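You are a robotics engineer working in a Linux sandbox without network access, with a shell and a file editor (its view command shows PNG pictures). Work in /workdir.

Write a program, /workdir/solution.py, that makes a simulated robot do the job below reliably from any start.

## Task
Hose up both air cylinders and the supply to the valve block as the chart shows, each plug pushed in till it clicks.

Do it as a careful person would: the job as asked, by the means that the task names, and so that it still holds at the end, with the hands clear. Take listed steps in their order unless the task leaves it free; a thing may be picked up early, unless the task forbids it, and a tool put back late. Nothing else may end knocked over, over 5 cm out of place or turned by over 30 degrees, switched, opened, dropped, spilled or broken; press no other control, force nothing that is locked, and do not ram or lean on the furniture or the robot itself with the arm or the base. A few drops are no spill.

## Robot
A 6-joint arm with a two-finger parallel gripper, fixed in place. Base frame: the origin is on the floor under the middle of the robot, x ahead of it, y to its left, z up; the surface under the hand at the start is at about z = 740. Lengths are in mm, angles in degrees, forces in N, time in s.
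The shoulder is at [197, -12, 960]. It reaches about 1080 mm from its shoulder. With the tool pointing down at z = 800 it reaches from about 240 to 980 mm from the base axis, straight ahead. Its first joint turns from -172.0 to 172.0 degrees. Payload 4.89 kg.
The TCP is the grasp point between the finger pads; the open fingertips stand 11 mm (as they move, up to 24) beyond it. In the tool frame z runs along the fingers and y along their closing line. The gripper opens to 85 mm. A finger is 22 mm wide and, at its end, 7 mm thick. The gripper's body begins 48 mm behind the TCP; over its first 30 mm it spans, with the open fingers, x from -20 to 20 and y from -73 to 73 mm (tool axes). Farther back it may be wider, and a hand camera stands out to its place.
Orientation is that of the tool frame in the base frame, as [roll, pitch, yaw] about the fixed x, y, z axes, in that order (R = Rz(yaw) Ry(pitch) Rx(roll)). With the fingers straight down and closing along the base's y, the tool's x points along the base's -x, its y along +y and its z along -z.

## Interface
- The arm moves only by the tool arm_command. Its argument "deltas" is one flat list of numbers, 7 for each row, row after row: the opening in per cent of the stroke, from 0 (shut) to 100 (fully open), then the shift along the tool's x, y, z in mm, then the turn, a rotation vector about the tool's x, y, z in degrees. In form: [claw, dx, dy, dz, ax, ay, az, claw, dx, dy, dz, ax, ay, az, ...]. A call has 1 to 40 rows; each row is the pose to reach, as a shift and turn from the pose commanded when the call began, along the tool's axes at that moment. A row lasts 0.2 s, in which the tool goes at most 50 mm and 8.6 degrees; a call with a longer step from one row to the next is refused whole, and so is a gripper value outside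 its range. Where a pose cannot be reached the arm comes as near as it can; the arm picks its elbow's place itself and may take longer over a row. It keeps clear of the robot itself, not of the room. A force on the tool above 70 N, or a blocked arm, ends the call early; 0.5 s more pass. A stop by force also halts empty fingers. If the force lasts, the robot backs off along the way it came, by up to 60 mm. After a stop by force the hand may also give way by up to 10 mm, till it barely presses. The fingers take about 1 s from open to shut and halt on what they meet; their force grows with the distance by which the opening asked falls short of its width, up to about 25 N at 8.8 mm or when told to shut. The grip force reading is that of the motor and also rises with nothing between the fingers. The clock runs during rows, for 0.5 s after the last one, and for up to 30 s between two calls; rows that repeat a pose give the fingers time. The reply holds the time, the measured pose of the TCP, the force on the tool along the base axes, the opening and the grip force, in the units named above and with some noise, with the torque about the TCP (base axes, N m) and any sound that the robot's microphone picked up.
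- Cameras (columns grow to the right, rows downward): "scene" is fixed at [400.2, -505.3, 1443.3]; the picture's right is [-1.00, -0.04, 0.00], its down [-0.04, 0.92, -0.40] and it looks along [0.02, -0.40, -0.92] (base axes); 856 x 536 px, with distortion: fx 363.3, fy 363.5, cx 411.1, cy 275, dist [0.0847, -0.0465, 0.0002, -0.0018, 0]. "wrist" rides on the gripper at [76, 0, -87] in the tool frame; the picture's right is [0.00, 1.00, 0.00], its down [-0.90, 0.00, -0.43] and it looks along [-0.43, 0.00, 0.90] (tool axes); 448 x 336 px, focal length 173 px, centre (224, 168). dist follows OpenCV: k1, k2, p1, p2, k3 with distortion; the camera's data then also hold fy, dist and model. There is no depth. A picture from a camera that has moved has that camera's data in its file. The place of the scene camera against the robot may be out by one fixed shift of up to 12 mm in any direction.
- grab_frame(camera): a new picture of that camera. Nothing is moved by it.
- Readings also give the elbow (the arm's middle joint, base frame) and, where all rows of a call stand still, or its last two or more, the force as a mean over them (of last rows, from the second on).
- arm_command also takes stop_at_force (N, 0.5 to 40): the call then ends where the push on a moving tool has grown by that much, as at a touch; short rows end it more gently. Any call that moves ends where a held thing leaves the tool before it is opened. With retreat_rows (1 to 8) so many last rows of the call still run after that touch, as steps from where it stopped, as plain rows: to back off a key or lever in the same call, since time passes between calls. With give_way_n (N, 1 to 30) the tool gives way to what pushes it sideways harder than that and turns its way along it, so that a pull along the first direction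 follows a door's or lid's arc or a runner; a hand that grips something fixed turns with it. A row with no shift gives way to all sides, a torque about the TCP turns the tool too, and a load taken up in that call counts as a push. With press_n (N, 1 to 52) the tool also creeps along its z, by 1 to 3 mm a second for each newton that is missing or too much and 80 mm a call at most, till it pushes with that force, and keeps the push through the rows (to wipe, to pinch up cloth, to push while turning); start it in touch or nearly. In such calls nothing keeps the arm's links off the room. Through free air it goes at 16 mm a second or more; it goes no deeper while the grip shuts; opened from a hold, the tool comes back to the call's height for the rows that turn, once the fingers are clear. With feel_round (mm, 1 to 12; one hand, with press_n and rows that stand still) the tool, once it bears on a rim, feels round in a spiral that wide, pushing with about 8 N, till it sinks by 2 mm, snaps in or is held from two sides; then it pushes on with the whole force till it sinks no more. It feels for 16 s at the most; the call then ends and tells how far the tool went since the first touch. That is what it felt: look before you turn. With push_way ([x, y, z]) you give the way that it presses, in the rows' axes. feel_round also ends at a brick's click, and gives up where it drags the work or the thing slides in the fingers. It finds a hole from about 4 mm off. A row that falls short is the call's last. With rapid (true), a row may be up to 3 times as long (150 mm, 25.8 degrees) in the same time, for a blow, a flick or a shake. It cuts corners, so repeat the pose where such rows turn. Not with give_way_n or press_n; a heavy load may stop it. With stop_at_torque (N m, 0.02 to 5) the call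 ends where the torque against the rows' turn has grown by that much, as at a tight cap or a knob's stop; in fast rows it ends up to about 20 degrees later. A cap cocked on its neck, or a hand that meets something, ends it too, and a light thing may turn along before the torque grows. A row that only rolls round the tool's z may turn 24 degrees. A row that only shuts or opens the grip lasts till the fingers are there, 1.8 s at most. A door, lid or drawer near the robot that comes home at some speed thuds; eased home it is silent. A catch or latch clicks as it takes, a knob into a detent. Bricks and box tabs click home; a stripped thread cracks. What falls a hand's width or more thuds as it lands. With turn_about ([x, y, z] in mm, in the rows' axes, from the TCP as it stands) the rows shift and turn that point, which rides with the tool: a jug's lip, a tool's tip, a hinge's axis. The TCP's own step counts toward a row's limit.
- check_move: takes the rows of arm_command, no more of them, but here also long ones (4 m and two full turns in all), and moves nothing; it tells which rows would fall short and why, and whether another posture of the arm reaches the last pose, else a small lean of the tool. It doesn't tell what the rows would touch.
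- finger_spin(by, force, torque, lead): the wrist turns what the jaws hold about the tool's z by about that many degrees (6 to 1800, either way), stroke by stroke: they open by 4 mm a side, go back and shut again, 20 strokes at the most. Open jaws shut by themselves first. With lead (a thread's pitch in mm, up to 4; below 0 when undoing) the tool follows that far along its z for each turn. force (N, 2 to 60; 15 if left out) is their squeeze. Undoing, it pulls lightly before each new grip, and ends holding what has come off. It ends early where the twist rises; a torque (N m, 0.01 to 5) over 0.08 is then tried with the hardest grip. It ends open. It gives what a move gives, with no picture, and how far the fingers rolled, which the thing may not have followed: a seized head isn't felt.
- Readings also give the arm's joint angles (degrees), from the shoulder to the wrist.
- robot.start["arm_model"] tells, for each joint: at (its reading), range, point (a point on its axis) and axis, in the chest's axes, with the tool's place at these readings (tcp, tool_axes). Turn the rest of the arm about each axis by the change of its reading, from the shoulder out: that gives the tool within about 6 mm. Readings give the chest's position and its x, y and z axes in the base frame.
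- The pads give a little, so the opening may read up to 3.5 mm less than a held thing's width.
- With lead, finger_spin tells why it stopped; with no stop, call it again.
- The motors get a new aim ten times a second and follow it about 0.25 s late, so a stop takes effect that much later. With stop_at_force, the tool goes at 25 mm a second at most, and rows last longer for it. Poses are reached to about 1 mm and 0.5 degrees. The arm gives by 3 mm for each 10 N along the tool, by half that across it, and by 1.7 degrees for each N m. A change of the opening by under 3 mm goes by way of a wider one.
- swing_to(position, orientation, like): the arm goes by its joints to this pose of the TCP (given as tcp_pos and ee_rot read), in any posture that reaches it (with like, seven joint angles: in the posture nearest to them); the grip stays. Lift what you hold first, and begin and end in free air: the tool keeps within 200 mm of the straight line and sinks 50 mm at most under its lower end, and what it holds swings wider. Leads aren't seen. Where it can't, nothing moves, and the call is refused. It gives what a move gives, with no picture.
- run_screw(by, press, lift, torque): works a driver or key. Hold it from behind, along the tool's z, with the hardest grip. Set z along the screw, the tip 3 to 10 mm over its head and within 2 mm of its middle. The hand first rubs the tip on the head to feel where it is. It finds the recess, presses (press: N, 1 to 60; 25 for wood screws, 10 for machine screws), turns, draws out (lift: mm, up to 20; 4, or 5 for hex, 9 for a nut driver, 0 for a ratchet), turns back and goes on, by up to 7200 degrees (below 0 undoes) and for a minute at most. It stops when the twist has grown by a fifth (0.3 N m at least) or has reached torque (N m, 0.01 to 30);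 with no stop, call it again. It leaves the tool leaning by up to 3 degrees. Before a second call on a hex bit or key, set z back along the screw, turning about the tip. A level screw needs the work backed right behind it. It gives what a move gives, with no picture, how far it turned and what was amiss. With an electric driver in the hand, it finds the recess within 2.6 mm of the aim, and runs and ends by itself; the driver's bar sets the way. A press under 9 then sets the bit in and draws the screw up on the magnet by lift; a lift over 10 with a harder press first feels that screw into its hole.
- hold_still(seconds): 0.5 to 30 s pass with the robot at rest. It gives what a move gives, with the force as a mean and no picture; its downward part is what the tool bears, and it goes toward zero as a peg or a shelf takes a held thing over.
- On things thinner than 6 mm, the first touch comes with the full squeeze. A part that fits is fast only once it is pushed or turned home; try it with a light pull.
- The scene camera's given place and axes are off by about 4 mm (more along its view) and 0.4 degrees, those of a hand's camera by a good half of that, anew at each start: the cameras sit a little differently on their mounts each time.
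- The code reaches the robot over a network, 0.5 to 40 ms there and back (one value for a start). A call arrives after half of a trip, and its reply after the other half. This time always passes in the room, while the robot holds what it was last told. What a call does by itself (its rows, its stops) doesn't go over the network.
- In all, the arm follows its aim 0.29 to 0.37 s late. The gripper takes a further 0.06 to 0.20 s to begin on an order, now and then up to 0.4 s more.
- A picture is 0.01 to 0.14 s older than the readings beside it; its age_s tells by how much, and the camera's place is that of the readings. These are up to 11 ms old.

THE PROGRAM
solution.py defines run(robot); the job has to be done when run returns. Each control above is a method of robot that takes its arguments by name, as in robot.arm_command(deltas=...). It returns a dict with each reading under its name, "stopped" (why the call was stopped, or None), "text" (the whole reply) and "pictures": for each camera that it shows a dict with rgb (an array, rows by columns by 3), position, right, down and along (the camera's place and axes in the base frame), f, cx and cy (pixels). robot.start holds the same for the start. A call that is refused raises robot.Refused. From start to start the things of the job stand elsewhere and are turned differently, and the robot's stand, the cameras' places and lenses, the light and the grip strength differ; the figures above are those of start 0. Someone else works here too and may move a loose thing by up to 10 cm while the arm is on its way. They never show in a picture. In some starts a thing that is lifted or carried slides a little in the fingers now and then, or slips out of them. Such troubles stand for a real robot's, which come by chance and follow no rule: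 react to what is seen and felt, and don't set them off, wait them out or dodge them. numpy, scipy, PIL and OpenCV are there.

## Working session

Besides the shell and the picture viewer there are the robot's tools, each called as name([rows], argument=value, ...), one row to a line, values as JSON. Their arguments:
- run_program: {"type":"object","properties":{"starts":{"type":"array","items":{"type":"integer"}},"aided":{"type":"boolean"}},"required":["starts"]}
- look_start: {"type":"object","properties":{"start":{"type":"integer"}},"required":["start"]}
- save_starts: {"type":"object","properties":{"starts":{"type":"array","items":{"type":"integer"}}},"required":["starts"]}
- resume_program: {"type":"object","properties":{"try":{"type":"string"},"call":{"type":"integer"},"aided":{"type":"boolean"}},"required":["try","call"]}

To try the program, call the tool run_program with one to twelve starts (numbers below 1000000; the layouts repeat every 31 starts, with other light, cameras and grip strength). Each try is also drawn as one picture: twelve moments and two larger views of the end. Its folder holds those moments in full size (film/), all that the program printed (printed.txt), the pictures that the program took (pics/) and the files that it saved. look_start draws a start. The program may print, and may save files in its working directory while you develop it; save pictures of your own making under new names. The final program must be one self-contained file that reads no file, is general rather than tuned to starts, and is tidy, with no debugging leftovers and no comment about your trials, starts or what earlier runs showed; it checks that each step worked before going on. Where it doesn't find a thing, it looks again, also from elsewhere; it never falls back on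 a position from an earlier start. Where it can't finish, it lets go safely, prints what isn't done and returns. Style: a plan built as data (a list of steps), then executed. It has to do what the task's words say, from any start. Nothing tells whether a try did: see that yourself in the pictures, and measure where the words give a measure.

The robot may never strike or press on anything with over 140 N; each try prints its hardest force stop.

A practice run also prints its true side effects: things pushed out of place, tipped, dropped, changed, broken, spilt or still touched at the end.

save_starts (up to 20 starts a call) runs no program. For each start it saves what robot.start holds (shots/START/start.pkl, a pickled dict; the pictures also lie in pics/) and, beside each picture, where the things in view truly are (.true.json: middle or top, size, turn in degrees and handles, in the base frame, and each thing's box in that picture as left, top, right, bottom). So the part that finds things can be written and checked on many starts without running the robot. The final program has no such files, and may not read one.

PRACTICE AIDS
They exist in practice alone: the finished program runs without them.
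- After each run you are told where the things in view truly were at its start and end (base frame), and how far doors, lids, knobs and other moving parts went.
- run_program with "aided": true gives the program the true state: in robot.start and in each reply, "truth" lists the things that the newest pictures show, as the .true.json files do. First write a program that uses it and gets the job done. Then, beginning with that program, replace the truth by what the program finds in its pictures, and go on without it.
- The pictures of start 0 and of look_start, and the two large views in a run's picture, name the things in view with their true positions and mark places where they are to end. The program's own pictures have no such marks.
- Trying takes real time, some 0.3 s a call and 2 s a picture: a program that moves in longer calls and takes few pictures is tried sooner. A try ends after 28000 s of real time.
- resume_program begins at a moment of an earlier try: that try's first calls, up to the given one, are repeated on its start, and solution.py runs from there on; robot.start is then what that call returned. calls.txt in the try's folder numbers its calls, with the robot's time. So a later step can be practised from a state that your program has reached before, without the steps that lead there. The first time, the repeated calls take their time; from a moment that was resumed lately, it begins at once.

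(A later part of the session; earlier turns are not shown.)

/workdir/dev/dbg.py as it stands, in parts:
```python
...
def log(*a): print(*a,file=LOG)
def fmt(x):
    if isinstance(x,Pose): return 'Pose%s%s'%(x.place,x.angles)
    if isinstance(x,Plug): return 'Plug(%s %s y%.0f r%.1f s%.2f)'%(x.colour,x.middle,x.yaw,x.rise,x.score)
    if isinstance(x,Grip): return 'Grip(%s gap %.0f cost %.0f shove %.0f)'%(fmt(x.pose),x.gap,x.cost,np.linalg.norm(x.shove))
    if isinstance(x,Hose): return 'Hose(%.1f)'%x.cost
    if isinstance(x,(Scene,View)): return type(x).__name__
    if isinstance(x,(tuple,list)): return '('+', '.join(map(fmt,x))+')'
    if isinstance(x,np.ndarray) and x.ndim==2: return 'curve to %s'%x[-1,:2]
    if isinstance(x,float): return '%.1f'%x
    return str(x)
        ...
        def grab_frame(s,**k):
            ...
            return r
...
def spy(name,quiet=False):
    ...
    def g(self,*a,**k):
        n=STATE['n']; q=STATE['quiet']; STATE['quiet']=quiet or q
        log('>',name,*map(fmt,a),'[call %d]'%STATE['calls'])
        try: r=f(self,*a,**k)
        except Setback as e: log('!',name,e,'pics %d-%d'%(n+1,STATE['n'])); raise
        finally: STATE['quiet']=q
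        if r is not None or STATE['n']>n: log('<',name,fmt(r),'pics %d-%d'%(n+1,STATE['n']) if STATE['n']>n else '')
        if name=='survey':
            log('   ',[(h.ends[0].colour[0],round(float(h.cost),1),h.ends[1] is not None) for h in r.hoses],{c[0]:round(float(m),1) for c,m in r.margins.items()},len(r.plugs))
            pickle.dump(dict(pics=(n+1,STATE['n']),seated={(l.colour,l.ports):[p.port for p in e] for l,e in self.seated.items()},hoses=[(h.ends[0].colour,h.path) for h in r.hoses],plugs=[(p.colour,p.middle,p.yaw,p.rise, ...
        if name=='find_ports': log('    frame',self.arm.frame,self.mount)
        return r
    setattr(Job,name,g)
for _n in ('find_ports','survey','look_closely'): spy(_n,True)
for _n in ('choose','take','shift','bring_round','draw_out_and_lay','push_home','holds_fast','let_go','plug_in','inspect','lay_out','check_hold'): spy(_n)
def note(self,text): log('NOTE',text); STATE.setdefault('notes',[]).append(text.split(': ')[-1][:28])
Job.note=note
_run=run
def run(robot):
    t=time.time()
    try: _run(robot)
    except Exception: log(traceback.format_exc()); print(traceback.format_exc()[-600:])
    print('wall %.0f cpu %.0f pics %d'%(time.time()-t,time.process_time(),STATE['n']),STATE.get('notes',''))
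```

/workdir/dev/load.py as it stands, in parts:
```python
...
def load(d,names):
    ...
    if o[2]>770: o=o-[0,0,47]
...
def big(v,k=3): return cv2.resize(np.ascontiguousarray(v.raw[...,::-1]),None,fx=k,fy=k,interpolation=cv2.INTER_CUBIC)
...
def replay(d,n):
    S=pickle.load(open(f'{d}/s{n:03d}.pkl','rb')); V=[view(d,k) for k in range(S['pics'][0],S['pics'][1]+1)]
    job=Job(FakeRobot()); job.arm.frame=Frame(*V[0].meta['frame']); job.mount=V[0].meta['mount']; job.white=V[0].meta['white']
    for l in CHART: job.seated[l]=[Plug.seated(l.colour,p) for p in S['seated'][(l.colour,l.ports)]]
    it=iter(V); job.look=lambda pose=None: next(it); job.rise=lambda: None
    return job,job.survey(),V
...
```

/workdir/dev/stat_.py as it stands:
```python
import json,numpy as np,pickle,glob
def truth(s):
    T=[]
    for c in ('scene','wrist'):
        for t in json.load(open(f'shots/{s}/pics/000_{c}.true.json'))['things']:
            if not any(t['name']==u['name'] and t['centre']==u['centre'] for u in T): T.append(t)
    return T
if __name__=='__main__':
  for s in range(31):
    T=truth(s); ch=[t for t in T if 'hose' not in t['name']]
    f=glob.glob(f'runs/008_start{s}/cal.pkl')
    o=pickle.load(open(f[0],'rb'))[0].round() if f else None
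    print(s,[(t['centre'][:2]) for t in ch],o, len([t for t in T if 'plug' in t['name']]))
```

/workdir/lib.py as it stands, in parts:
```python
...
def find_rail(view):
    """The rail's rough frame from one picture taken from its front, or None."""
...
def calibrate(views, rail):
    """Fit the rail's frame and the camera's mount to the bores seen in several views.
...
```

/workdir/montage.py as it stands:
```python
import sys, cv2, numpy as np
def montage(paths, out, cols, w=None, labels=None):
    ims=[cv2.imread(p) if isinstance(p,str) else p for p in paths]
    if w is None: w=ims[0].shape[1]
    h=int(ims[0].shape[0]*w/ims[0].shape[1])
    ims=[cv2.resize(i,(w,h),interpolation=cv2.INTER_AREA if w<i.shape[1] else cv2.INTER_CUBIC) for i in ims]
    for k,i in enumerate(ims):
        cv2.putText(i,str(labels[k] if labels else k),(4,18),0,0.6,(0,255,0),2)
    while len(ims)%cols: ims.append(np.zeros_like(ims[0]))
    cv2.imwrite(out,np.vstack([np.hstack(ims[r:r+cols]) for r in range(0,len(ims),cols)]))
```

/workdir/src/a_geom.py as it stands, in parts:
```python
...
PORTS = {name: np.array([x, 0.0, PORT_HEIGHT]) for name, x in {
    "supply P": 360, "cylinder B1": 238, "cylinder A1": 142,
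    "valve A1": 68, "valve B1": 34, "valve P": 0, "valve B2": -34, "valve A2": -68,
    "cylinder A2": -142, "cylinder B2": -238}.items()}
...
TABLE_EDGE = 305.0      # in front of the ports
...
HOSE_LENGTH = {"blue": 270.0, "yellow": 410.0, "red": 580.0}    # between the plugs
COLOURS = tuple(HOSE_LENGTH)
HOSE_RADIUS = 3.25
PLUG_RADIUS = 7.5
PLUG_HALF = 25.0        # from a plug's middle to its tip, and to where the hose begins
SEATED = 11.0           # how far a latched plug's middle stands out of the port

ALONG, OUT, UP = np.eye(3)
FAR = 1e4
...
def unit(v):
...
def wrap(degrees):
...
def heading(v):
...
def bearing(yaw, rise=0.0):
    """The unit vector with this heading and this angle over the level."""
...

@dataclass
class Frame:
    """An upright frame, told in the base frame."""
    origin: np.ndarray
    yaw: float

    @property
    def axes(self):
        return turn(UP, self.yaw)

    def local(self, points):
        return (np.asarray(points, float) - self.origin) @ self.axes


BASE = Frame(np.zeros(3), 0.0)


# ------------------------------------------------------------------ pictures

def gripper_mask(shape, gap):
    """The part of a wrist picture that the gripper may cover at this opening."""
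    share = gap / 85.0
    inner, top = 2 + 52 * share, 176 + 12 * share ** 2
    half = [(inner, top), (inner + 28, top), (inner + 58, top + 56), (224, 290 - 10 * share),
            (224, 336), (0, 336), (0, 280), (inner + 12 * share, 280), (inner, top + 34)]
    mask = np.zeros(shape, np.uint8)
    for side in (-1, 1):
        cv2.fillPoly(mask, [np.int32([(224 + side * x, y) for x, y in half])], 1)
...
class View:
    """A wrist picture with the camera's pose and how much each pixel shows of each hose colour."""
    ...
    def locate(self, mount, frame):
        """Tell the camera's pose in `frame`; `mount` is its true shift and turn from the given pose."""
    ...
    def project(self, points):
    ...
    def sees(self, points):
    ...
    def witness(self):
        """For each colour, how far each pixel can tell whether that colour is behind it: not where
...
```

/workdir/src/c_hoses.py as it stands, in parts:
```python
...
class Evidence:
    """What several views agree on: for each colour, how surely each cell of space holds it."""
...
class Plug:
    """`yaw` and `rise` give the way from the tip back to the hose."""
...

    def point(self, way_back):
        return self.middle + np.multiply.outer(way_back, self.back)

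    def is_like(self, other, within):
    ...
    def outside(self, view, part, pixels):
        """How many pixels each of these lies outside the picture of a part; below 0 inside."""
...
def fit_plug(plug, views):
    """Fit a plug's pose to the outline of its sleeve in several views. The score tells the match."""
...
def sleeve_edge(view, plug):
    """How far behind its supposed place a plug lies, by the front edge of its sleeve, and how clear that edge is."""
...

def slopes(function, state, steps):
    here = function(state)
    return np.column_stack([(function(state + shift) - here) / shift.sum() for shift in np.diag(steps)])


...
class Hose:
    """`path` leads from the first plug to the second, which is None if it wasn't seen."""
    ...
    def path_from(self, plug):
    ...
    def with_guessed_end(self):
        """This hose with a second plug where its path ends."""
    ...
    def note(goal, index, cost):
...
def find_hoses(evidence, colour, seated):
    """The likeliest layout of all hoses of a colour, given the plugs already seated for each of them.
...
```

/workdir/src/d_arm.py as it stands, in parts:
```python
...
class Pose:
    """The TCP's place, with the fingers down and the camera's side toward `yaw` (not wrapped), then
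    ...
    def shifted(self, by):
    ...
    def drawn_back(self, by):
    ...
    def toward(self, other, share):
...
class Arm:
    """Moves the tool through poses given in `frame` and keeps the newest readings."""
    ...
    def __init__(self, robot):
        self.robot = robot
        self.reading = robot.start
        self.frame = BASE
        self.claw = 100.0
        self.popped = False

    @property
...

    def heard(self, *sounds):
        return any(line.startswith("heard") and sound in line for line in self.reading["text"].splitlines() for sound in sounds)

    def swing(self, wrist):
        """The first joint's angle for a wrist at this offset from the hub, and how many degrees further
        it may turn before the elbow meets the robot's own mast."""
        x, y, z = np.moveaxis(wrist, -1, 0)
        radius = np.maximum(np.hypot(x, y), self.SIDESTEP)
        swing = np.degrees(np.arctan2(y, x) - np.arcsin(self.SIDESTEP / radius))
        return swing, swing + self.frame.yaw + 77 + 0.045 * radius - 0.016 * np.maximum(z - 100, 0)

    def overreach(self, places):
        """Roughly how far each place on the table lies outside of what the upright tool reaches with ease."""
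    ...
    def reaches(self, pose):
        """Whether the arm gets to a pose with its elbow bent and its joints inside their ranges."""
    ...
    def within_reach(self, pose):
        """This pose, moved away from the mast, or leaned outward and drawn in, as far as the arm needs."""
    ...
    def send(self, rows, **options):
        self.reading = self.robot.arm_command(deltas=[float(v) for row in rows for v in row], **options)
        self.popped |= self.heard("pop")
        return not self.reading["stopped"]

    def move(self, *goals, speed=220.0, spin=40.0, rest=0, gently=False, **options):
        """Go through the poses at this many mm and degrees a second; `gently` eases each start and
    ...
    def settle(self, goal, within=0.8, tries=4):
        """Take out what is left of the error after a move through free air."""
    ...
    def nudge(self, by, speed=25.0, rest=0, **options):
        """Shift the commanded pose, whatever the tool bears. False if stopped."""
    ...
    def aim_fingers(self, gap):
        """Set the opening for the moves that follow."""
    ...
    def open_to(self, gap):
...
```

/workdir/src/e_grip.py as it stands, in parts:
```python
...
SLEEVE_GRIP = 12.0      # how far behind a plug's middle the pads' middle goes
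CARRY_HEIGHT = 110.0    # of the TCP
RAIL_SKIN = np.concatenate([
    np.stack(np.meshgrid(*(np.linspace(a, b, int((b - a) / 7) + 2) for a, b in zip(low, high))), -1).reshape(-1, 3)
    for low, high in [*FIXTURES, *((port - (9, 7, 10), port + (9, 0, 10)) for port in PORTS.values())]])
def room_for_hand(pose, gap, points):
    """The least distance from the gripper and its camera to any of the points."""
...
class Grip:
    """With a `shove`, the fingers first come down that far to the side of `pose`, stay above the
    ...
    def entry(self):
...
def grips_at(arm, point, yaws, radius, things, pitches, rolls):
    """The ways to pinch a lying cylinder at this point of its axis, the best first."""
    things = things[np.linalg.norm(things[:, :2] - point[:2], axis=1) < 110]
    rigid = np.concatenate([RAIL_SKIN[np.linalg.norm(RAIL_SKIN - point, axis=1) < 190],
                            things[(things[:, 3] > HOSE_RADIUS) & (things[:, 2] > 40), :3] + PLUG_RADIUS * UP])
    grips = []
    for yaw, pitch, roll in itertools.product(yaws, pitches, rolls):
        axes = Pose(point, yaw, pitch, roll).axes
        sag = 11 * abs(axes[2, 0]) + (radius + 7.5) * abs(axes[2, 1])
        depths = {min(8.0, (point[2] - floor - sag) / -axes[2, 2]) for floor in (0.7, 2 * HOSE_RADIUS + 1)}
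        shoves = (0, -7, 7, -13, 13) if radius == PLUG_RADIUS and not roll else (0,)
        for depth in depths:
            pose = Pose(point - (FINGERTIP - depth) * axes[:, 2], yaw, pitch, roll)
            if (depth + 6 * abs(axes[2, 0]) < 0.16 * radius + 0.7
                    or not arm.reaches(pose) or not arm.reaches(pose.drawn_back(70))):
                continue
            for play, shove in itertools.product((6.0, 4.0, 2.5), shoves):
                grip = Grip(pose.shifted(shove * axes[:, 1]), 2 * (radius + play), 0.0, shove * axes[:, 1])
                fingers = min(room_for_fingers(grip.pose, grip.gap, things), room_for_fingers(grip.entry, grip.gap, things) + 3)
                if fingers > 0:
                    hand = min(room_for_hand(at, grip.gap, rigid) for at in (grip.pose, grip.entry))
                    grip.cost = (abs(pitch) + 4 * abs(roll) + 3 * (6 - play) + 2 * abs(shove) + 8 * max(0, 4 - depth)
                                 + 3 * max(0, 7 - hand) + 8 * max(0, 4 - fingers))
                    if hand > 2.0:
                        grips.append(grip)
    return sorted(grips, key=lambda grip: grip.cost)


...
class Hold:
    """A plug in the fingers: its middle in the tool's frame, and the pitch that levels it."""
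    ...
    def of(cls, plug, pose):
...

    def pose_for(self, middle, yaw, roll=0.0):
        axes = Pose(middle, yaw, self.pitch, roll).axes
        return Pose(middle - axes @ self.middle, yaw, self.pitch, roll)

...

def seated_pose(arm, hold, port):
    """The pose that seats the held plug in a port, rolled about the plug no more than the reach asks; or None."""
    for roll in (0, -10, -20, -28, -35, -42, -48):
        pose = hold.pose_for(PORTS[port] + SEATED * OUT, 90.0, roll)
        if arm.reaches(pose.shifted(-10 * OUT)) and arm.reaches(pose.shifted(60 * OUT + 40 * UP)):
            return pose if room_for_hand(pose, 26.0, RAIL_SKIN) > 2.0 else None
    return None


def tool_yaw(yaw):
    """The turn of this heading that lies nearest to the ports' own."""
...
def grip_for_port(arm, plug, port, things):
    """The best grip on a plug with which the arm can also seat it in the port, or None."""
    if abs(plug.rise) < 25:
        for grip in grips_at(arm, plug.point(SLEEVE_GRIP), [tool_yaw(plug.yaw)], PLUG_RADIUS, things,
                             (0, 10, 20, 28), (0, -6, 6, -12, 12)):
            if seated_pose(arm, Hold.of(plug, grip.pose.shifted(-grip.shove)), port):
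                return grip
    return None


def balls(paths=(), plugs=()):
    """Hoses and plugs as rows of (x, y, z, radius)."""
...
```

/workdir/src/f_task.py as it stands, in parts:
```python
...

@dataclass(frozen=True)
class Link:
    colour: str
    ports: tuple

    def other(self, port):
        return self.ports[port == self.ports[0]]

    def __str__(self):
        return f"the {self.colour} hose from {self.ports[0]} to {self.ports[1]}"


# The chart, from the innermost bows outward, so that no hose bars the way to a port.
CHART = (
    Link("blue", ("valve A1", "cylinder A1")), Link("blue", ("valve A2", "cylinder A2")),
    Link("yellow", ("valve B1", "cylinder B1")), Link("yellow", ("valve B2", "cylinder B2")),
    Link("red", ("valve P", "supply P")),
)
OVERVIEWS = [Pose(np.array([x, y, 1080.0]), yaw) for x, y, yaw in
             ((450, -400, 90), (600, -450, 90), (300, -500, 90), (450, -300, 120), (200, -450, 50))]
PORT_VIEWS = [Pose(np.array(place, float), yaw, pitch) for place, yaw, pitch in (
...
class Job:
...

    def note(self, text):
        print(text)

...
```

```bash
cd /workdir && cat > dev/ed.py <<'EOF'
def sub(path, old, new, count=1):
    s=open(path).read(); assert old in s, (path, old[:60]); open(path,'w').write(s.replace(old,new,count))
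def between(path, a, b, new):
    s=open(path).read(); i=s.index(a); j=s.index(b,i) if b else len(s); open(path,'w').write(s[:i]+new+s[j:])
EOF
python3 - <<'EOF'
import sys; sys.path.insert(0,'dev')
from ed import *
sub('src/d_arm.py','        self.popped = False\n','')
sub('src/d_arm.py','        self.popped |= self.heard("pop")\n','')
between('src/d_arm.py','    def heard','    def swing','''    @property
    def clicked(self):
        heard = [line for line in self.reading["text"].splitlines() if line.startswith("heard")]
        return any("snap" in line or "click" in line for line in heard)

''')
sub('src/a_geom.py','''ALONG, OUT, UP = np.eye(3)''','''
@dataclass(frozen=True)
class Link:
    colour: str
    ports: tuple

    def other(self, port):
        return self.ports[port == self.ports[0]]

    def __str__(self):
        return f"the {self.colour} hose from {self.ports[0]} to {self.ports[1]}"


CHART = (
    Link("blue", ("valve A1", "cylinder A1")), Link("blue", ("valve A2", "cylinder A2")),
    Link("yellow", ("valve B1", "cylinder B1")), Link("yellow", ("valve B2", "cylinder B2")),
    Link("red", ("valve P", "supply P")),
)

ALONG, OUT, UP = np.eye(3)''')
sub('src/c_hoses.py','''def slopes(''','''def plug_in_port(views, colour, port):
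    """The plug of this colour that stands in a port, as far out as it is seen to be; or None."""
    plug = Plug.seated(colour, port)
    views = sorted((view for view in views if view.sees(plug.middle)), key=lambda view: np.linalg.norm(view.place - plug.middle))
    shifts = [shift for shift, clarity in (sleeve_edge(view, plug) for view in views[:4]) if clarity > 0.3 and shift > -5]
    if len(shifts) < 2 or min(abs(a - b) for a, b in itertools.combinations(shifts, 2)) > 2.5:
        return None
    plug.middle = plug.point(np.median(shifts))
    return plug


def slopes(''')
sub('src/c_hoses.py','''    def point(self, way_back):''','''    @property
    def is_proud(self):
        """Whether a plug in a port stands out further than the latch allows."""
        return self.middle @ OUT > SEATED + 1.8

    def point(self, way_back):''')

P='src/e_grip.py'
sub(P,'depth + 6 * abs(axes[2, 0])','depth + 9 * abs(axes[2, 0])')
between(P,'    def pose_for(self, middle','def seated_pose','''    @property
    def back(self):
        return bearing(0.0, -self.pitch)

    def slid(self, way_back):
        return Hold(self.colour, self.middle + way_back * self.back, self.pitch)

    def tipped(self, degrees):
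        """This hold after the hose's weight has turned the plug's tip up between the pads."""
        return Hold(self.colour, self.slid(SLEEVE_GRIP).middle, self.pitch - degrees).slid(-SLEEVE_GRIP)

    def pose_for(self, middle, yaw, roll=0.0):
        axes = Pose(middle, yaw, self.pitch, roll).axes
        return Pose(middle - axes @ self.middle, yaw, self.pitch, roll)

    def plug_at(self, pose):
        back = pose.axes @ self.back
        return Plug(self.colour, pose.place + pose.axes @ self.middle, heading(back), np.degrees(np.arcsin(back[2])))


''')
sub(P,'    if abs(plug.rise) < 25:','    if plug.score and abs(plug.rise) < 25:')
s=open(P).read(); i=s.index('@dataclass\nclass Scene'); open(P,'w').write(s[:i].rstrip()+'\n')
EOF
rm src/f_task.py
cat > src/f_plan.py <<'EOF'


# ------------------------------------------------------------------ what to do next

@dataclass
class Scene:
    """What a look over the table showed. `fitted` holds each link's plugs that stand in its ports;
    `margins` tells for each colour how sure it is which plugs belong together."""
    hoses: list = field(default_factory=list)
    plugs: list = field(default_factory=list)
    fitted: dict = field(default_factory=dict)
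    margins: dict = field(default_factory=dict)

    @classmethod
    def seen_in(cls, views):
        scene, evidence = cls(), Evidence(views)
        for link in CHART:
            scene.fitted[link] = list(filter(None, (plug_in_port(views, link.colour, port) for port in link.ports)))
            scene.plugs += scene.fitted[link]
        for colour in COLOURS:
            fitted = [ends for link, ends in scene.fitted.items() if link.colour == colour]
            hoses, plugs, scene.margins[colour] = find_hoses(evidence, colour, fitted)
            scene.hoses += [hose if hose.ends[1] else hose.with_guessed_end() for hose in hoses if hose]
            scene.plugs += plugs
        return scene

    def is_done(self, link):
        return sum(not plug.is_proud for plug in self.fitted[link]) == 2

    @property
    def bows(self):
        return [hose for hose in self.hoses if all(end.port for end in hose.ends)]

    def apart_from(self, hose):
        return balls([other.path for other in self.hoses if other is not hose],
                     [plug for plug in self.plugs if plug not in hose.ends])

    def around(self, hose, plug, way_back=0.0):
        """Everything but a plug and the stretch of its hose that lies this far behind it."""
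        path = hose.path_from(plug)
        path = path[np.abs(PLUG_HALF + Hose.STEP * np.arange(len(path)) - way_back) > 45]
        return np.concatenate([self.apart_from(hose), balls([path], [hose.other(plug)])])

    def inside_bows(self, points):
        """How deep each point lies inside the bows of the finished hoses, seen from above; below 0 outside."""
        outlines = [np.float32(np.r_[bow.path[:1] * (1, -1, 1), bow.path, bow.path[-1:] * (1, -1, 1)][:, :2]) for bow in self.bows]
        return np.array([max((cv2.pointPolygonTest(outline, (float(x), float(y)), True) for outline in outlines), default=-FAR)
                         for x, y, _ in points])

    def is_threaded(self, hose, plug):
        """Whether the plug lies inside a bow that its hose passes under, so that lifting it would hook the bow."""
        for bow in self.bows:
            if Scene([bow]).inside_bows(plug.point([SLEEVE_GRIP]))[0] > 0:
                gaps, nearest = cKDTree(bow.path[:, :2]).query(hose.path[:, :2])
                if (bow.path[nearest, 2] > hose.path[:, 2] - 3)[gaps < 5].any():
                    return True
        return False

    def spot_costs(self, arm, hose, middles, yaws):
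        """How ill each of these places would suit for taking up a plug of this hose."""
        others = np.concatenate([self.apart_from(hose)[:, :2], [[FAR, FAR]]])
        body = middles[:, None] + bearing(yaws)[:, None] * np.array([-15.0, 5, 25])[:, None]
        room = cKDTree(others).query(body[..., :2])[0].min(1)
        return (3 * np.maximum(0, 36 - room) + 5 * np.maximum(0, self.inside_bows(middles) + 30)
                + 4 * np.maximum(0, np.abs(middles[:, 1] - 170) - 85)
                + 3 * np.maximum(0, np.abs(middles[:, 0] - 30) - 440) + 1.5 * arm.overreach(middles)
                + 3 * np.maximum(0, np.abs(wrap(yaws - 90)) - 120))


@dataclass
class Lay:
    """How a hanging hose is laid down before its first plug goes to `port`: straight along the rail
    and `lane` in front of it, with its tail toward the link's other port."""
    link: Link
    port: str
    lane: float

    @property
    def side(self):
        return np.sign((PORTS[self.link.other(self.port)] - PORTS[self.port]) @ ALONG)

    @property
    def length(self):
        return HOSE_LENGTH[self.link.colour]

    @property
    def hanging_height(self):
        return min(self.length + 70, 620)

    @property
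    def tail(self):
        """Where the free plug lies once the first is in."""
        return self.spot(self.length - 42, PLUG_RADIUS)

    def spot(self, way, height):
        return np.array([PORTS[self.port] @ ALONG + self.side * way, self.lane, height])

    def poses(self, pitch):
        """From hanging over the tail's place, down along an arc that keeps the hose stretched."""
        arc = [self.spot(self.length - 95 - (self.length - 45) * sine, LOW_HEIGHT + (self.length + 10 - LOW_HEIGHT) * cosine)
               for cosine, sine, _ in bearing(np.arange(0, 91, 15))]
        return [Pose(place, 90 - 90 * self.side, pitch) for place in [self.spot(self.length - 95, self.hanging_height), *arc]]

    def cost(self, arm, scene, hose):
        hanging = self.poses(0.0)[0]
        last_stretch = [self.spot(self.length - way, 0.0) for way in range(60, 170, 10)]
        return (scene.spot_costs(arm, hose, self.tail[None], np.array([90 + 90 * self.side]))[0]
                + 2 * np.linalg.norm(arm.within_reach(hanging).place - hanging.place)
                + 4 * (scene.inside_bows(last_stretch) > -10).sum() + 0.25 * abs(self.lane - 145))


@dataclass
class Pick:
    """A plug and the port it is meant for. `grip` is None if it lies awkwardly; only a first end has a `lay`."""
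    hose: Hose
    plug: Plug
    port: str
    grip: Grip
    lay: Lay = None


def failures_at(point, failed):
    return sum(np.linalg.norm((point - place)[:2]) < 15 for place in failed)


def usable_grip(arm, scene, hose, plug, port, failed):
    if failures_at(plug.middle, failed) < 2 and not scene.is_threaded(hose, plug):
        return grip_for_port(arm, plug, port, scene.around(hose, plug))
    return None


def next_link(arm, scene, colour):
    """A half-fitted link, else the one whose tail can't well be laid outward and needs the room in the middle."""
    links = [link for link in CHART if link.colour == colour and not scene.is_done(link)]
    return max(links, key=lambda link: (len(scene.fitted[link]), arm.overreach(Lay(link, link.ports[0], 145).tail)), default=None)


def pick_first_end(arm, scene, link, failed):
    """The best plug to begin a link with, minding that the link's bow will cover what lies in front of its ports."""
    low, high = sorted(PORTS[port] @ ALONG for port in link.ports)
    options, later = [], {}
    for hose in scene.hoses:
        if hose.ends[0].colour != link.colour or hose.ends[0].port:
            continue
        for port in link.ports:
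            lays = [Lay(link, port, lane) for lane in range(110, 241, 10)]
            lay_cost, lay = min(((lay.cost(arm, scene, hose), lay) for lay in lays), key=lambda pair: pair[0])
            for plug in hose.ends:
                grip = usable_grip(arm, scene, hose, plug, port, failed)
                cost = (2 * grip.cost if grip else 700 - 200 * plug.score) + 150 * failures_at(plug.middle, failed)
                covered = low - 40 < plug.middle[0] < high + 40 and plug.middle[1] < 0.35 * lay.length + 80
                later[hose] = min(later.get(hose, FAR), 500 if covered else cost)
                options.append((cost + lay_cost + 15 * (abs(wrap(plug.yaw - 90 + 90 * lay.side)) > 90),
                                Pick(hose, plug, port, grip, lay)))
    return min(options, key=lambda option: option[0] - 0.8 * later[option[1].hose], default=(0, None))[1]


def pick_second_end(arm, scene, link, failed):
    """The free plug of a half-fitted link. If it isn't surely the right one, it gets no grip."""
    anchor, = scene.fitted[link]
    hose = next(hose for hose in scene.hoses if hose.ends[0] is anchor)
    plug, port = hose.ends[1], link.other(anchor.port)
    sure = plug.score and scene.margins[link.colour] > 3
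    if not sure and not failed:
        return None
    return Pick(hose, plug, port, usable_grip(arm, scene, hose, plug, port, failed) if sure else None)


def resting_curves(anchor, other_port):
    """The curves in which a hose stays lying when it leaves a port toward the other's side, each up to
    the middle of its free plug. Tighter ones would spring open."""
    way = np.arange(0, HOSE_LENGTH[anchor.colour] + PLUG_HALF + 1, Hose.STEP)
    side = np.sign((PORTS[other_port] - anchor.middle) @ ALONG)
    start = anchor.point(PLUG_HALF) * (1, 1, 0) + PLUG_RADIUS * UP
    curves = []
    for radius, bend in itertools.product((130, 150, 170, 190, 215), (50, 60, 70, 80, 90, 100, 110)):
        steps = Hose.STEP * bearing(90 - side * np.minimum(np.degrees(way / radius), bend))
        curves.append(start + np.cumsum(steps, 0) - steps)
    return np.array([curve for curve in curves if curve[:, 1].max() < TABLE_EDGE - 25])


@dataclass
class Shift:
    """Pinch something of this width at `point`, and take it to `goal`."""
    grip: Grip
    width: float
    point: np.ndarray
    goal: Pose


def plan_shift(arm, scene, pick, failed):
    """How to get an awkward plug into the open, by itself or by its hose; or None."""
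    hose, plug = pick.hose, pick.plug
    line = np.concatenate([plug.point([0.0, 5, 10, 15, 20]), hose.path_from(plug)])
    anchor, threaded = hose.other(plug), scene.is_threaded(hose, plug)
    best_cost, best = FAR, None
    for index in (2, *range(8, len(line) - 14, 3)):
        way_back, on_plug = index * Hose.STEP, index == 2
        if best_cost < 0.4 * way_back:
            break
        point = plug.point(SLEEVE_GRIP) if on_plug else line[index]
        if (on_plug and not plug.score or line[index:index + 12, 1].max() > TABLE_EDGE - 10 and not on_plug
                or threaded and scene.inside_bows([point])[0] > -10):
            continue
        yaw = heading(line[index + 2] - line[index - 2])
        radius, rolls = (PLUG_RADIUS, (0, -10, 10, -15, 15, -20, 20)) if on_plug else (HOSE_RADIUS, (0, -5, 5, -10, 10))
        grips = grips_at(arm, point, (tool_yaw(yaw), tool_yaw(yaw + 180)), radius, scene.around(hose, plug, way_back),
                         (0, 10, -10, 20, -20, 28), rolls)
        if not grips:
            continue
        if anchor.port:
            curves = resting_curves(anchor, pick.port)
            at = max(2, curves.shape[1] - 1 - index)
            yaws = [np.degrees(np.arctan2(*(curves[:, k - 2] - curves[:, k]).T[1::-1])) for k in (at, -1)]
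            places, turns = curves[:, at], wrap(yaws[0] - yaw)
            costs = 0.5 * scene.spot_costs(arm, hose, curves[:, -1], yaws[1])
        else:
            ways, lengths, turns = (v.ravel() for v in np.meshgrid(
                np.arange(0, 360, 20.0), (35, 60, 90, 130, 180), (0, -20, 20, -45, 45)))
            shifts = bearing(ways) * lengths[:, None]
            places = point + shifts
            costs = 0.15 * lengths + 0.3 * np.abs(turns) + (0.0 if on_plug else 0.6) * np.maximum(0, -shifts @ bearing(yaw))
            offset = anchor.middle - point
            far_ends = places + np.hypot(*offset[:2]) * bearing(heading(offset) + turns)
            costs += 2 * np.maximum(0, far_ends[:, 1] - (TABLE_EDGE - 45))
        offset = plug.middle - point
        middles = places + np.hypot(*offset[:2]) * bearing(heading(offset) + turns)
        costs += scene.spot_costs(arm, hose, middles, plug.yaw + turns)
        costs += grips[0].cost + 0.4 * way_back + 4 * np.maximum(0, 30 - np.linalg.norm((places - point)[:, :2], axis=1))
        costs += 60 * failures_at(point, failed) + 50 * np.array([failures_at(place, failed) for place in places])
        pose = grips[0].pose
        for k in np.argsort(costs)[:60]:
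            goal = Pose(np.r_[(places[k] + pose.place - point)[:2], min(pose.place[2], 34.0)], *(pose.angles + (turns[k], 0, 0)))
            if (costs[k] < best_cost and arm.reaches(goal) and room_for_hand(goal, 30.0, RAIL_SKIN) > 5
                    and scene.inside_bows([places[k]])[0] < -15):
                best_cost, best = costs[k], Shift(grips[0], 2 * radius, point, goal)
    return best
EOF
cat > src/g_task.py <<'EOF'


# ------------------------------------------------------------------ the job

OVERVIEWS = [Pose(np.array([x, y, 1080.0]), yaw) for x, y, yaw in
             ((450, -400, 90), (600, -450, 90), (300, -500, 90), (450, -300, 120), (200, -450, 50))]
PORT_VIEWS = [Pose(np.array(place, float), yaw, pitch) for place, yaw, pitch in (
    ((-170, 75, 122), 90, 25), ((-60, 60, 107), 35, 10), ((0, 50, 102), 90, 0), ((60, 60, 107), 145, 10),
    ((0, 90, 107), 90, 35), ((190, 75, 122), 90, 25), ((300, 70, 122), 115, 20))]
TABLE_VIEWS = [Pose(np.array([x, y, 195.0]), 90.0) for x, y in (
    (360, 20), (110, 10), (-110, 30), (-340, 10), (-360, 160), (-160, 190), (20, 140), (200, 190), (390, 160))]
PARKED = Pose(np.array([0.0, 190.0, 300.0]), 90.0)
# Aims at a bore, the likeliest first: how far the plug has tipped in the fingers, and a shift up and along.
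AIMS = ((0, 0, 0), (3, 0, 0), (0, 1.5, 0), (6, 0, 0), (0, 0, 1.5), (0, 0, -1.5), (0, 3, 0), (9, 0, 0))
PATIENCE = 9            # setbacks in a row after which a step is given up


class Setback(Exception):
    """An attempt went wrong in a way that a new look and a new attempt may mend."""


class Job:
    def __init__(self, robot):
        self.robot = robot
        self.arm = Arm(robot)
        self.mount = np.zeros(6)
        self.white = None
        self.scene = Scene(fitted={link: [] for link in CHART})
        self.scene_is_fresh = False
        self.hold = None
        self.way_back = []          # the poses by which the held thing can be put down safely
        self.failed = []            # where attempts on the present plug have gone wrong
        self.chance = np.random.default_rng(0)

    # ---- looking

    def look(self, pose=None):
        if pose is not None:
            self.arm.move(self.arm.within_reach(pose), rest=2)
        picture = self.robot.grab_frame(camera="wrist")["pictures"]["wrist"]
        return View(picture, self.arm.gap, self.white).locate(self.mount, self.arm.frame)

    def find_ports(self):
        """Find the rail, then measure it and the camera's mount on the ports' bores."""
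        for overview in OVERVIEWS:
            self.rise()
            self.arm.frame, self.white = BASE, None
            view = self.look(overview)
            rough = find_rail(view)
            if rough is None:
                continue
            self.arm.frame, self.white = rough, view.white
            rail, mount, misfits = calibrate([self.look(pose) for pose in PORT_VIEWS], rough)
            if len(misfits) >= 8 and np.median(misfits) < 0.35:
                self.arm.frame, self.mount = rail, mount
                return
        self.rise()
        self.arm.frame = BASE
        raise Setback("the valve block was not found")

    def survey(self):
        """Look over the ports and the table in front of them; after a failure, from other places."""
        self.arm.aim_fingers(85.0)
        poses = TABLE_VIEWS if self.arm.pose.place[1] < 100 else TABLE_VIEWS[::-1]
        scatter = 25.0 * bool(self.failed) * self.chance.uniform((-1, -0.2, -0.5), 1, (len(poses), 3))
        self.scene = Scene.seen_in([self.look(pose.shifted(by)).witness() for pose, by in zip(poses, scatter)])
        self.scene_is_fresh = True

    def look_closely(self, plug, grip):
        """Measure a plug from both sides and from above, on the way to it."""
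        self.arm.aim_fingers(grip.gap)
        side = bearing(grip.pose.yaw + 90)
        over = Pose(plug.middle * (1, 1, 0) + 130 * UP, grip.pose.yaw)
        poses = [over.shifted(way * side) for way in (-75, 75)]
        poses = [pose.shifted(max(0, -10 - pose.place[1]) * OUT) for pose in poses]
        poses.sort(key=lambda pose: np.linalg.norm(pose.place - self.arm.pose.place))
        seen = fit_plug(plug, [self.look(pose).witness() for pose in poses + [grip.entry.drawn_back(65)]])
        if seen.score < 0.7 or not seen.is_like(plug, 7.0):
            raise Setback("the plug is not where it was")
        if abs(seen.rise) < 5 and seen.middle[2] < PLUG_RADIUS + 1.5:
            seen.middle[2], seen.rise = PLUG_RADIUS, 0.0
        return seen

    def check_hold(self):
        """See how far the plug has slid in the fingers, and allow for it."""
        slide, clarity = sleeve_edge(self.look(), self.hold.plug_at(self.arm.pose))
        if clarity < 0.3 or not -9 < slide < 9.5:
            raise Setback("the plug has slid too far in the fingers")
        self.hold = self.hold.slid(slide)

    # ---- handling

    def rise(self):
        """Bring the empty hand up to where it clears the rail and the hoses."""
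        pose = self.arm.pose
        if pose.place[2] < 125:
            self.arm.move(pose.drawn_back((125 - pose.place[2]) / -pose.axes[2, 2]), speed=120)

    def take(self, grip, width):
        """Close the fingers on something of this width. Returns the pose in which they closed."""
        arm = self.arm
        arm.aim_fingers(grip.gap)
        arm.move(grip.entry.drawn_back(18), speed=100)
        arm.settle(grip.entry.drawn_back(17), within=1.0, tries=2)
        poses = [grip.entry, grip.entry.shifted(1.3 * grip.shove), grip.pose] if grip.shove.any() else [grip.pose]
        arm.move(*poses, speed=20, stop_at_force=6)
        if np.linalg.norm(grip.pose.place - arm.pose.place) > 3.5:
            raise Setback("something is in the fingers' way")
        arm.settle(grip.pose, tries=1)
        before = arm.pose
        arm.open_to(0.0)
        if not width - 3.5 < arm.gap < width + 3.0:
            arm.open_to(grip.gap)
            raise Setback("the fingers did not close on the right thing")
        return before

    def carry(self, *poses, speed=130.0, wary=False):
        """Move with something in the fingers; `wary` goes slowly and stops as soon as the hose catches."""
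        manner = dict(speed=25.0, stop_at_force=7) if wary else dict(speed=speed, gently=True)
        went = self.arm.move(*map(self.arm.within_reach, poses), **manner)
        if self.arm.gap < 2.0 or "left the" in (self.arm.reading["stopped"] or ""):
            self.way_back = []
            raise Setback("it slipped out of the fingers")
        if not went or np.linalg.norm(self.arm.force) > 10:
            raise Setback("the hose is caught")

    def let_go(self):
        """Put down whatever the fingers still hold, open them and draw the hand up."""
        arm, way, self.way_back, self.hold = self.arm, self.way_back, [], None
        if way and arm.gap > 2.0:
            arm.move(*map(arm.within_reach, way), speed=25, stop_at_force=6)
        if arm.claw == 0.0:
            arm.open_to(max(arm.gap + 11.5, 20.0))
        self.rise()

    def shift(self, pick):
        """Take a plug that can't be used as it lies into the open."""
        shift = plan_shift(self.arm, self.scene, pick, self.failed)
        if shift is None:
            raise Setback("there is no place to take hold of the hose")
        self.failed += [shift.point, shift.goal.place]
        self.arm.aim_fingers(shift.grip.gap)
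        self.arm.move(self.arm.within_reach(shift.grip.entry.drawn_back(110)))
        self.take(shift.grip, shift.width)
        self.carry(shift.grip.pose.drawn_back(14), shift.goal.drawn_back(14), wary=True)
        self.arm.move(shift.goal.drawn_back(2), speed=25, stop_at_force=4)

    def draw_out_and_lay(self, pick, seat):
        """Lift a hose by its plug till it hangs free of the others, lay it down on top of them, and
        turn the plug to its port so low that the tail stays where it was laid."""
        start, lay = self.arm.pose, pick.lay
        lifted = start.drawn_back(50)
        top = Pose(np.array([start.place[0], np.clip(start.place[1], 120, 180), lay.hanging_height]), start.yaw, start.pitch)
        pinned = self.scene.inside_bows(pick.hose.path).max() > -10 or pick.hose.path[:, 1].min() < 5
        self.way_back = [lifted, start.drawn_back(3)]
        self.carry(*(lifted.toward(top, share) for share in (0, 0.33, 0.67, 1.0)), wary=pinned)
        hanging, *descent = lay.poses(self.hold.pitch)
        self.way_back = [descent[-1], self.hold.pose_for(lay.spot(-60, PLUG_RADIUS + 4), hanging.yaw)]
        self.carry(self.arm.pose.toward(hanging, 0.5), hanging)
        self.carry(*descent)
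        front = seat.shifted(50 * OUT + (LOW_HEIGHT - seat.place[2]) * UP)
        self.carry(front, speed=80)
        self.way_back = [seat.shifted(34 * OUT), front, *self.way_back]

    def bring_round(self, anchor, seat):
        """Carry the free plug of a half-fitted hose round to its port, so that the hose bows outward."""
        start = self.arm.pose
        inward = unit((anchor.point(100.0) - start.place) * (1, 1, 0))
        lifted = start.shifted(25 * inward + (CARRY_HEIGHT - start.place[2]) * UP)
        ahead = seat.shifted(85 * OUT + (CARRY_HEIGHT - seat.place[2]) * UP)
        midway = lifted.toward(ahead, 0.5)
        midway.place[1] = max(midway.place[1], 140.0)
        self.way_back = [start.drawn_back(40), start.drawn_back(3)]
        self.carry(start.drawn_back(20), lifted, midway, ahead, wary=True)
        self.way_back = [seat.shifted(34 * OUT), ahead, midway, lifted, *self.way_back[1:]]

    def push_home(self, port, roll):
        """Find the bore with the held plug and push it in till it latches."""
        arm, middle = self.arm, PORTS[port] + SEATED * OUT
        self.carry(self.hold.pose_for(middle + 34 * OUT + 3 * UP, 90.0, roll), speed=80)
        for tip, up, along in AIMS:
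            seat = self.hold.tipped(tip).pose_for(middle + up * UP + along * ALONG, 90.0, roll)
            ready = seat.shifted(20 * OUT)
            arm.move(ready, speed=30)
            arm.settle(ready, within=0.7)
            arm.nudge(-13 * OUT, speed=10, rest=2)
            if arm.force @ OUT < 9 and self.press(seat):
                self.way_back = []
                return
            self.carry(ready, speed=40)
            self.check_hold()
        raise Setback("the plug did not go in")

    def press(self, seat):
        """Push a plug that stands in its bore on to the click, and try it with a light pull."""
        arm = self.arm
        for _ in range(6):
            if arm.clicked or arm.force @ OUT > 24 or (arm.pose.place - seat.place) @ OUT < -3.5:
                break
            arm.nudge(-4 * OUT, speed=10, rest=2)
        deepest = arm.pose.place
        if not arm.clicked and (deepest - seat.place) @ OUT > 0:
            return False
        for _ in range(8):
            arm.nudge(np.clip((arm.force @ OUT + 7) / 3.5, 1, 5) * OUT, rest=2)
            if (arm.pose.place - deepest) @ OUT > 6:
                break
            if arm.force @ OUT < -5.5:
                arm.nudge(-4.5 * OUT, rest=1)
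                return True
        return False

    def press_again(self, plug):
        """Seat a plug that stands in its port unlatched."""
        hold = Hold(plug.colour, np.array([-SLEEVE_GRIP, 0.0, 16.5]), 0.0)
        seat = seated_pose(self.arm, hold, plug.port)
        grip = Grip(hold.pose_for(plug.middle, 90.0, seat.roll), 26.0, 0.0, np.zeros(3))
        self.arm.aim_fingers(grip.gap)
        self.arm.move(self.arm.within_reach(grip.pose.drawn_back(80)))
        self.take(grip, 2 * PLUG_RADIUS)
        if not self.press(seat):
            raise Setback("the plug did not latch")

    def plug_in(self, link):
        """Seat one more end of a link's hose, or bring it nearer to that."""
        arm, scene, fitted = self.arm, self.scene, self.scene.fitted[link]
        proud = [plug for plug in fitted if plug.is_proud]
        if proud:
            return self.press_again(proud[0])
        pick = (pick_second_end if fitted else pick_first_end)(arm, scene, link, self.failed)
        self.failed.append(pick.plug.middle if pick else PORTS[link.ports[0]])
        if pick is None:
            raise Setback("no plug of that hose is clearly in sight")
        if pick.grip:
            seen = self.look_closely(pick.plug, pick.grip)
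            pick.grip = grip_for_port(arm, seen, pick.port, scene.around(pick.hose, pick.plug))
        if not pick.grip:
            return self.shift(pick)
        roll = seated_pose(arm, Hold.of(seen, pick.grip.pose.shifted(-pick.grip.shove)), pick.port).roll
        self.hold = Hold.of(seen, self.take(pick.grip, 2 * PLUG_RADIUS).shifted(-pick.grip.shove))
        seat = self.hold.pose_for(PORTS[pick.port] + SEATED * OUT, 90.0, roll)
        if fitted:
            self.bring_round(fitted[0], seat)
        else:
            self.draw_out_and_lay(pick, seat)
        self.check_hold()
        self.push_home(pick.port, roll)

    # ---- the steps

    def fit(self, colour):
        """Work on the hoses of a colour till a new look shows all their plugs seated."""
        most, attempts, trouble = -1, 0, "its plug is not seated"
        while True:
            if not self.scene_is_fresh:
                self.survey()
            link = next_link(self.arm, self.scene, colour)
            if link is None:
                return
            seated = sum(not plug.is_proud for ends in self.scene.fitted.values() for plug in ends)
            if seated > most:
                most, attempts, self.failed = seated, 0, []
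            if attempts == PATIENCE:
                raise Setback(f"{link}: {trouble}")
            attempts, self.scene_is_fresh = attempts + 1, False
            try:
                self.plug_in(link)
            except Setback as setback:
                trouble = setback
            finally:
                self.let_go()

    def park(self):
        self.arm.aim_fingers(85.0)
        self.arm.move(PARKED)


@dataclass(frozen=True)
class Step:
    what: str
    action: object
    arguments: tuple = ()
    vital: bool = False


# The hoses go from the innermost bows outward, so that none bars the way to a port.
PLAN = [
    Step("find the ports", Job.find_ports, vital=True),
    *(Step(f"fit the {colour} hoses", Job.fit, (colour,)) for colour in COLOURS),
    *(Step(f"make good the {colour} hoses", Job.fit, (colour,)) for colour in COLOURS),
    Step("take the hand away", Job.park),
]


def run(robot):
    job = Job(robot)
    for step in PLAN:
        try:
            step.action(job, *step.arguments)
        except (Setback, robot.Refused) as trouble:
            print(f"Could not {step.what} ({trouble}).")
            if step.vital:
                break
    undone = [str(link) for link in CHART if not job.scene.is_done(link)]
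    print("Not done: " + "; ".join(undone) if undone else "All five hoses are plugged in at both ends.")
EOF
python3 - <<'EOF'
import sys; sys.path.insert(0,'dev')
from ed import *
sub('src/e_grip.py','CARRY_HEIGHT = 110.0    # of the TCP\n','CARRY_HEIGHT = 110.0    # of the TCP, over the seated plugs\nLOW_HEIGHT = 90.0       # the same, just clearing them\n')
sub('src/g_task.py','''        scatter = 25.0 * bool(self.failed) * self.chance''','''        scatter = 25.0 * (len(self.failed) > 1 or self.in_doubt) * self.chance''') if 0 else None
between('dev/dbg.py',"        if name=='survey':","def note(self","""        if name=='survey':
            r=self.scene
            log('   ',[(h.ends[0].colour[0],round(float(h.cost),1),h.ends[1].score>0) for h in r.hoses if h.cost>9 or not h.ends[1].score],{c[0]:round(float(m),1) for c,m in r.margins.items()},len(r.plugs),' '.join('%.1f'%p.middle[1] for e in r.fitted.values() for p in e))
            pickle.dump(dict(pics=(n+1,STATE['n']),seated={(l.colour,l.ports):[p.port for p in e] for l,e in r.fitted.items()},hoses=[(h.ends[0].colour,h.path) for h in r.hoses],plugs=[(p.colour,p.middle,p.yaw,p.rise,p.score) for p in r.plugs]),open('s%03d.pkl'%(n+1),'wb'))
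            return
        if name=='check_hold': log('    hold',self.hold.middle)
        if name=='find_ports': log('    frame',self.arm.frame,self.mount)
        return r
    setattr(Job,name,g)
for _n in ('find_ports','survey','look_closely'): spy(_n,True)
for _n in ('take','shift','bring_round','draw_out_and_lay','push_home','press','press_again','let_go','plug_in','check_hold'): spy(_n)
def spyf(name):
    f=globals()[name]
    def g(*a):
        r=f(*a); log('=',name,fmt(r)); return r
    globals()[name]=g
for _n in ('pick_first_end','pick_second_end','plan_shift'): spyf(_n)
""")
between('dev/dbg.py',"def note(self","_run=run","")
sub('dev/dbg.py',"""except Setback as e: log('!',name,e,'pics %d-%d'%(n+1,STATE['n'])); raise""","""except Setback as e:
            log('!',name,e,'pics %d-%d'%(n+1,STATE['n']))
            if name=='plug_in': STATE.setdefault('notes',[]).append(a[0].colour[0]+':'+str(e)[:24])
            raise""")
sub('dev/dbg.py',"        log('>',name,","        if name in('shift','press_again'): STATE.setdefault('notes',[]).append(name)\n        log('>',name,")
sub('dev/dbg.py',"    if isinstance(x,Hose):","    if isinstance(x,Pick): return 'Pick(%s %s %s lane %s)'%(fmt(x.plug),x.port,fmt(x.grip),x.lay and x.lay.lane)\n    if isinstance(x,Shift): return 'Shift(%s w%.0f to %s)'%(fmt(x.grip),x.width,fmt(x.goal))\n    if isinstance(x,Hose):")
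sub('dev/load.py',"    if isinstance(x,Hose):","    if isinstance(x,Pick): return 'Pick(%s %s %s lane %s)'%(fmt(x.plug),x.port,fmt(x.grip),x.lay and x.lay.lane)\n    if isinstance(x,Shift): return 'Shift(%s w%.0f to %s)'%(fmt(x.grip),x.width,fmt(x.goal))\n    if isinstance(x,Hose):")
between('dev/load.py',"    for l in CHART: job.seated","def fmt","    job.scene=Scene.seen_in([v.witness() for v in V])\n    return job,job.scene,V\n")
EOF
python3 build.py && cat > dev/t8.py <<'EOF'
from load import *
from multiprocessing import Pool
def one(f):
    d=f.rsplit('/',1)[0]; S=pickle.load(open(f,'rb')); V=[view(d,k) for k in range(S['pics'][0],S['pics'][1]+1)]; out=[]; ys=[]
    for l in CHART:
        for port in l.ports:
            p=plug_in_port(V,l.colour,port); was=port in S['seated'][(l.colour,l.ports)]
            if bool(p)!=was or (p and p.is_proud): out.append((f[5:],port,was,p and round(p.middle[1],1)))
            elif p: ys.append(p.middle[1])
    return out,ys
with Pool(4) as P: R=P.map(one,sorted(glob.glob('runs/01[01]*/s[0-9]*.pkl')))
print(len(R),[o for r in R for o in r[0]][:20]); ys=np.concatenate([r[1] for r in R]); print(len(ys),np.percentile(ys,[0,1,10,50,90,99,100]))
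EOF
nproc; python3 dev/t8.py
```

```text
2
166 [('010_start23/s031.pkl', 'valve A2', False, np.float64(17.2)), ('010_start3/s022.pkl', 'valve A2', False, np.float64(16.5)), ('010_start3/s031.pkl', 'valve A2', False, np.float64(16.9))]
702 [ 8.2  8.5  8.9  9.6 10.5 11.1 12. ]
```

```bash
cd /workdir && cat > dev/t9.py <<'EOF'
from load import *
ims=[]
for f in ('runs/010_start23/s031.pkl','runs/010_start3/s022.pkl','runs/010_start3/s079.pkl'):
    d=f.rsplit('/',1)[0]; S=pickle.load(open(f,'rb')); V=[view(d,k) for k in range(S['pics'][0],S['pics'][1]+1)]
    p=Plug.seated('blue','valve A2'); V=sorted((v for v in V if v.sees(p.middle)),key=lambda v:np.linalg.norm(v.place-p.middle))
    print(f,['%.1f(%.2f)'%sleeve_edge(v,p) for v in V])
    for v in V[:4]:
        im=big(v,3); line(im,v,p.point([-1.,18]),(0,255,0)); c=np.int32(v.project(p.middle)*3); im=cv2.copyMakeBorder(im,120,120,120,120,0); ims.append(im[c[1]:c[1]+240,c[0]:c[0]+240])
montage(ims,'v/b.png',4,240,['']*len(ims))
EOF
python3 dev/t9.py
```

```text
runs/010_start23/s031.pkl ['-1.5(0.24)', '5.0(0.71)', '-3.8(0.00)', '7.5(0.66)', '-6.0(0.09)', '16.8(0.00)', '1.8(0.66)']
runs/010_start3/s022.pkl ['-3.5(0.13)', '-5.0(0.00)', '4.2(0.69)', '6.8(0.69)', '-6.8(0.03)', '0.8(0.72)', '2.0(0.05)']
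runs/010_start3/s079.pkl ['-0.8(0.69)', '-1.2(0.75)', '-0.8(0.59)', '-1.2(0.55)', '-1.5(0.73)', '-0.8(0.61)', '-2.2(0.56)']
```

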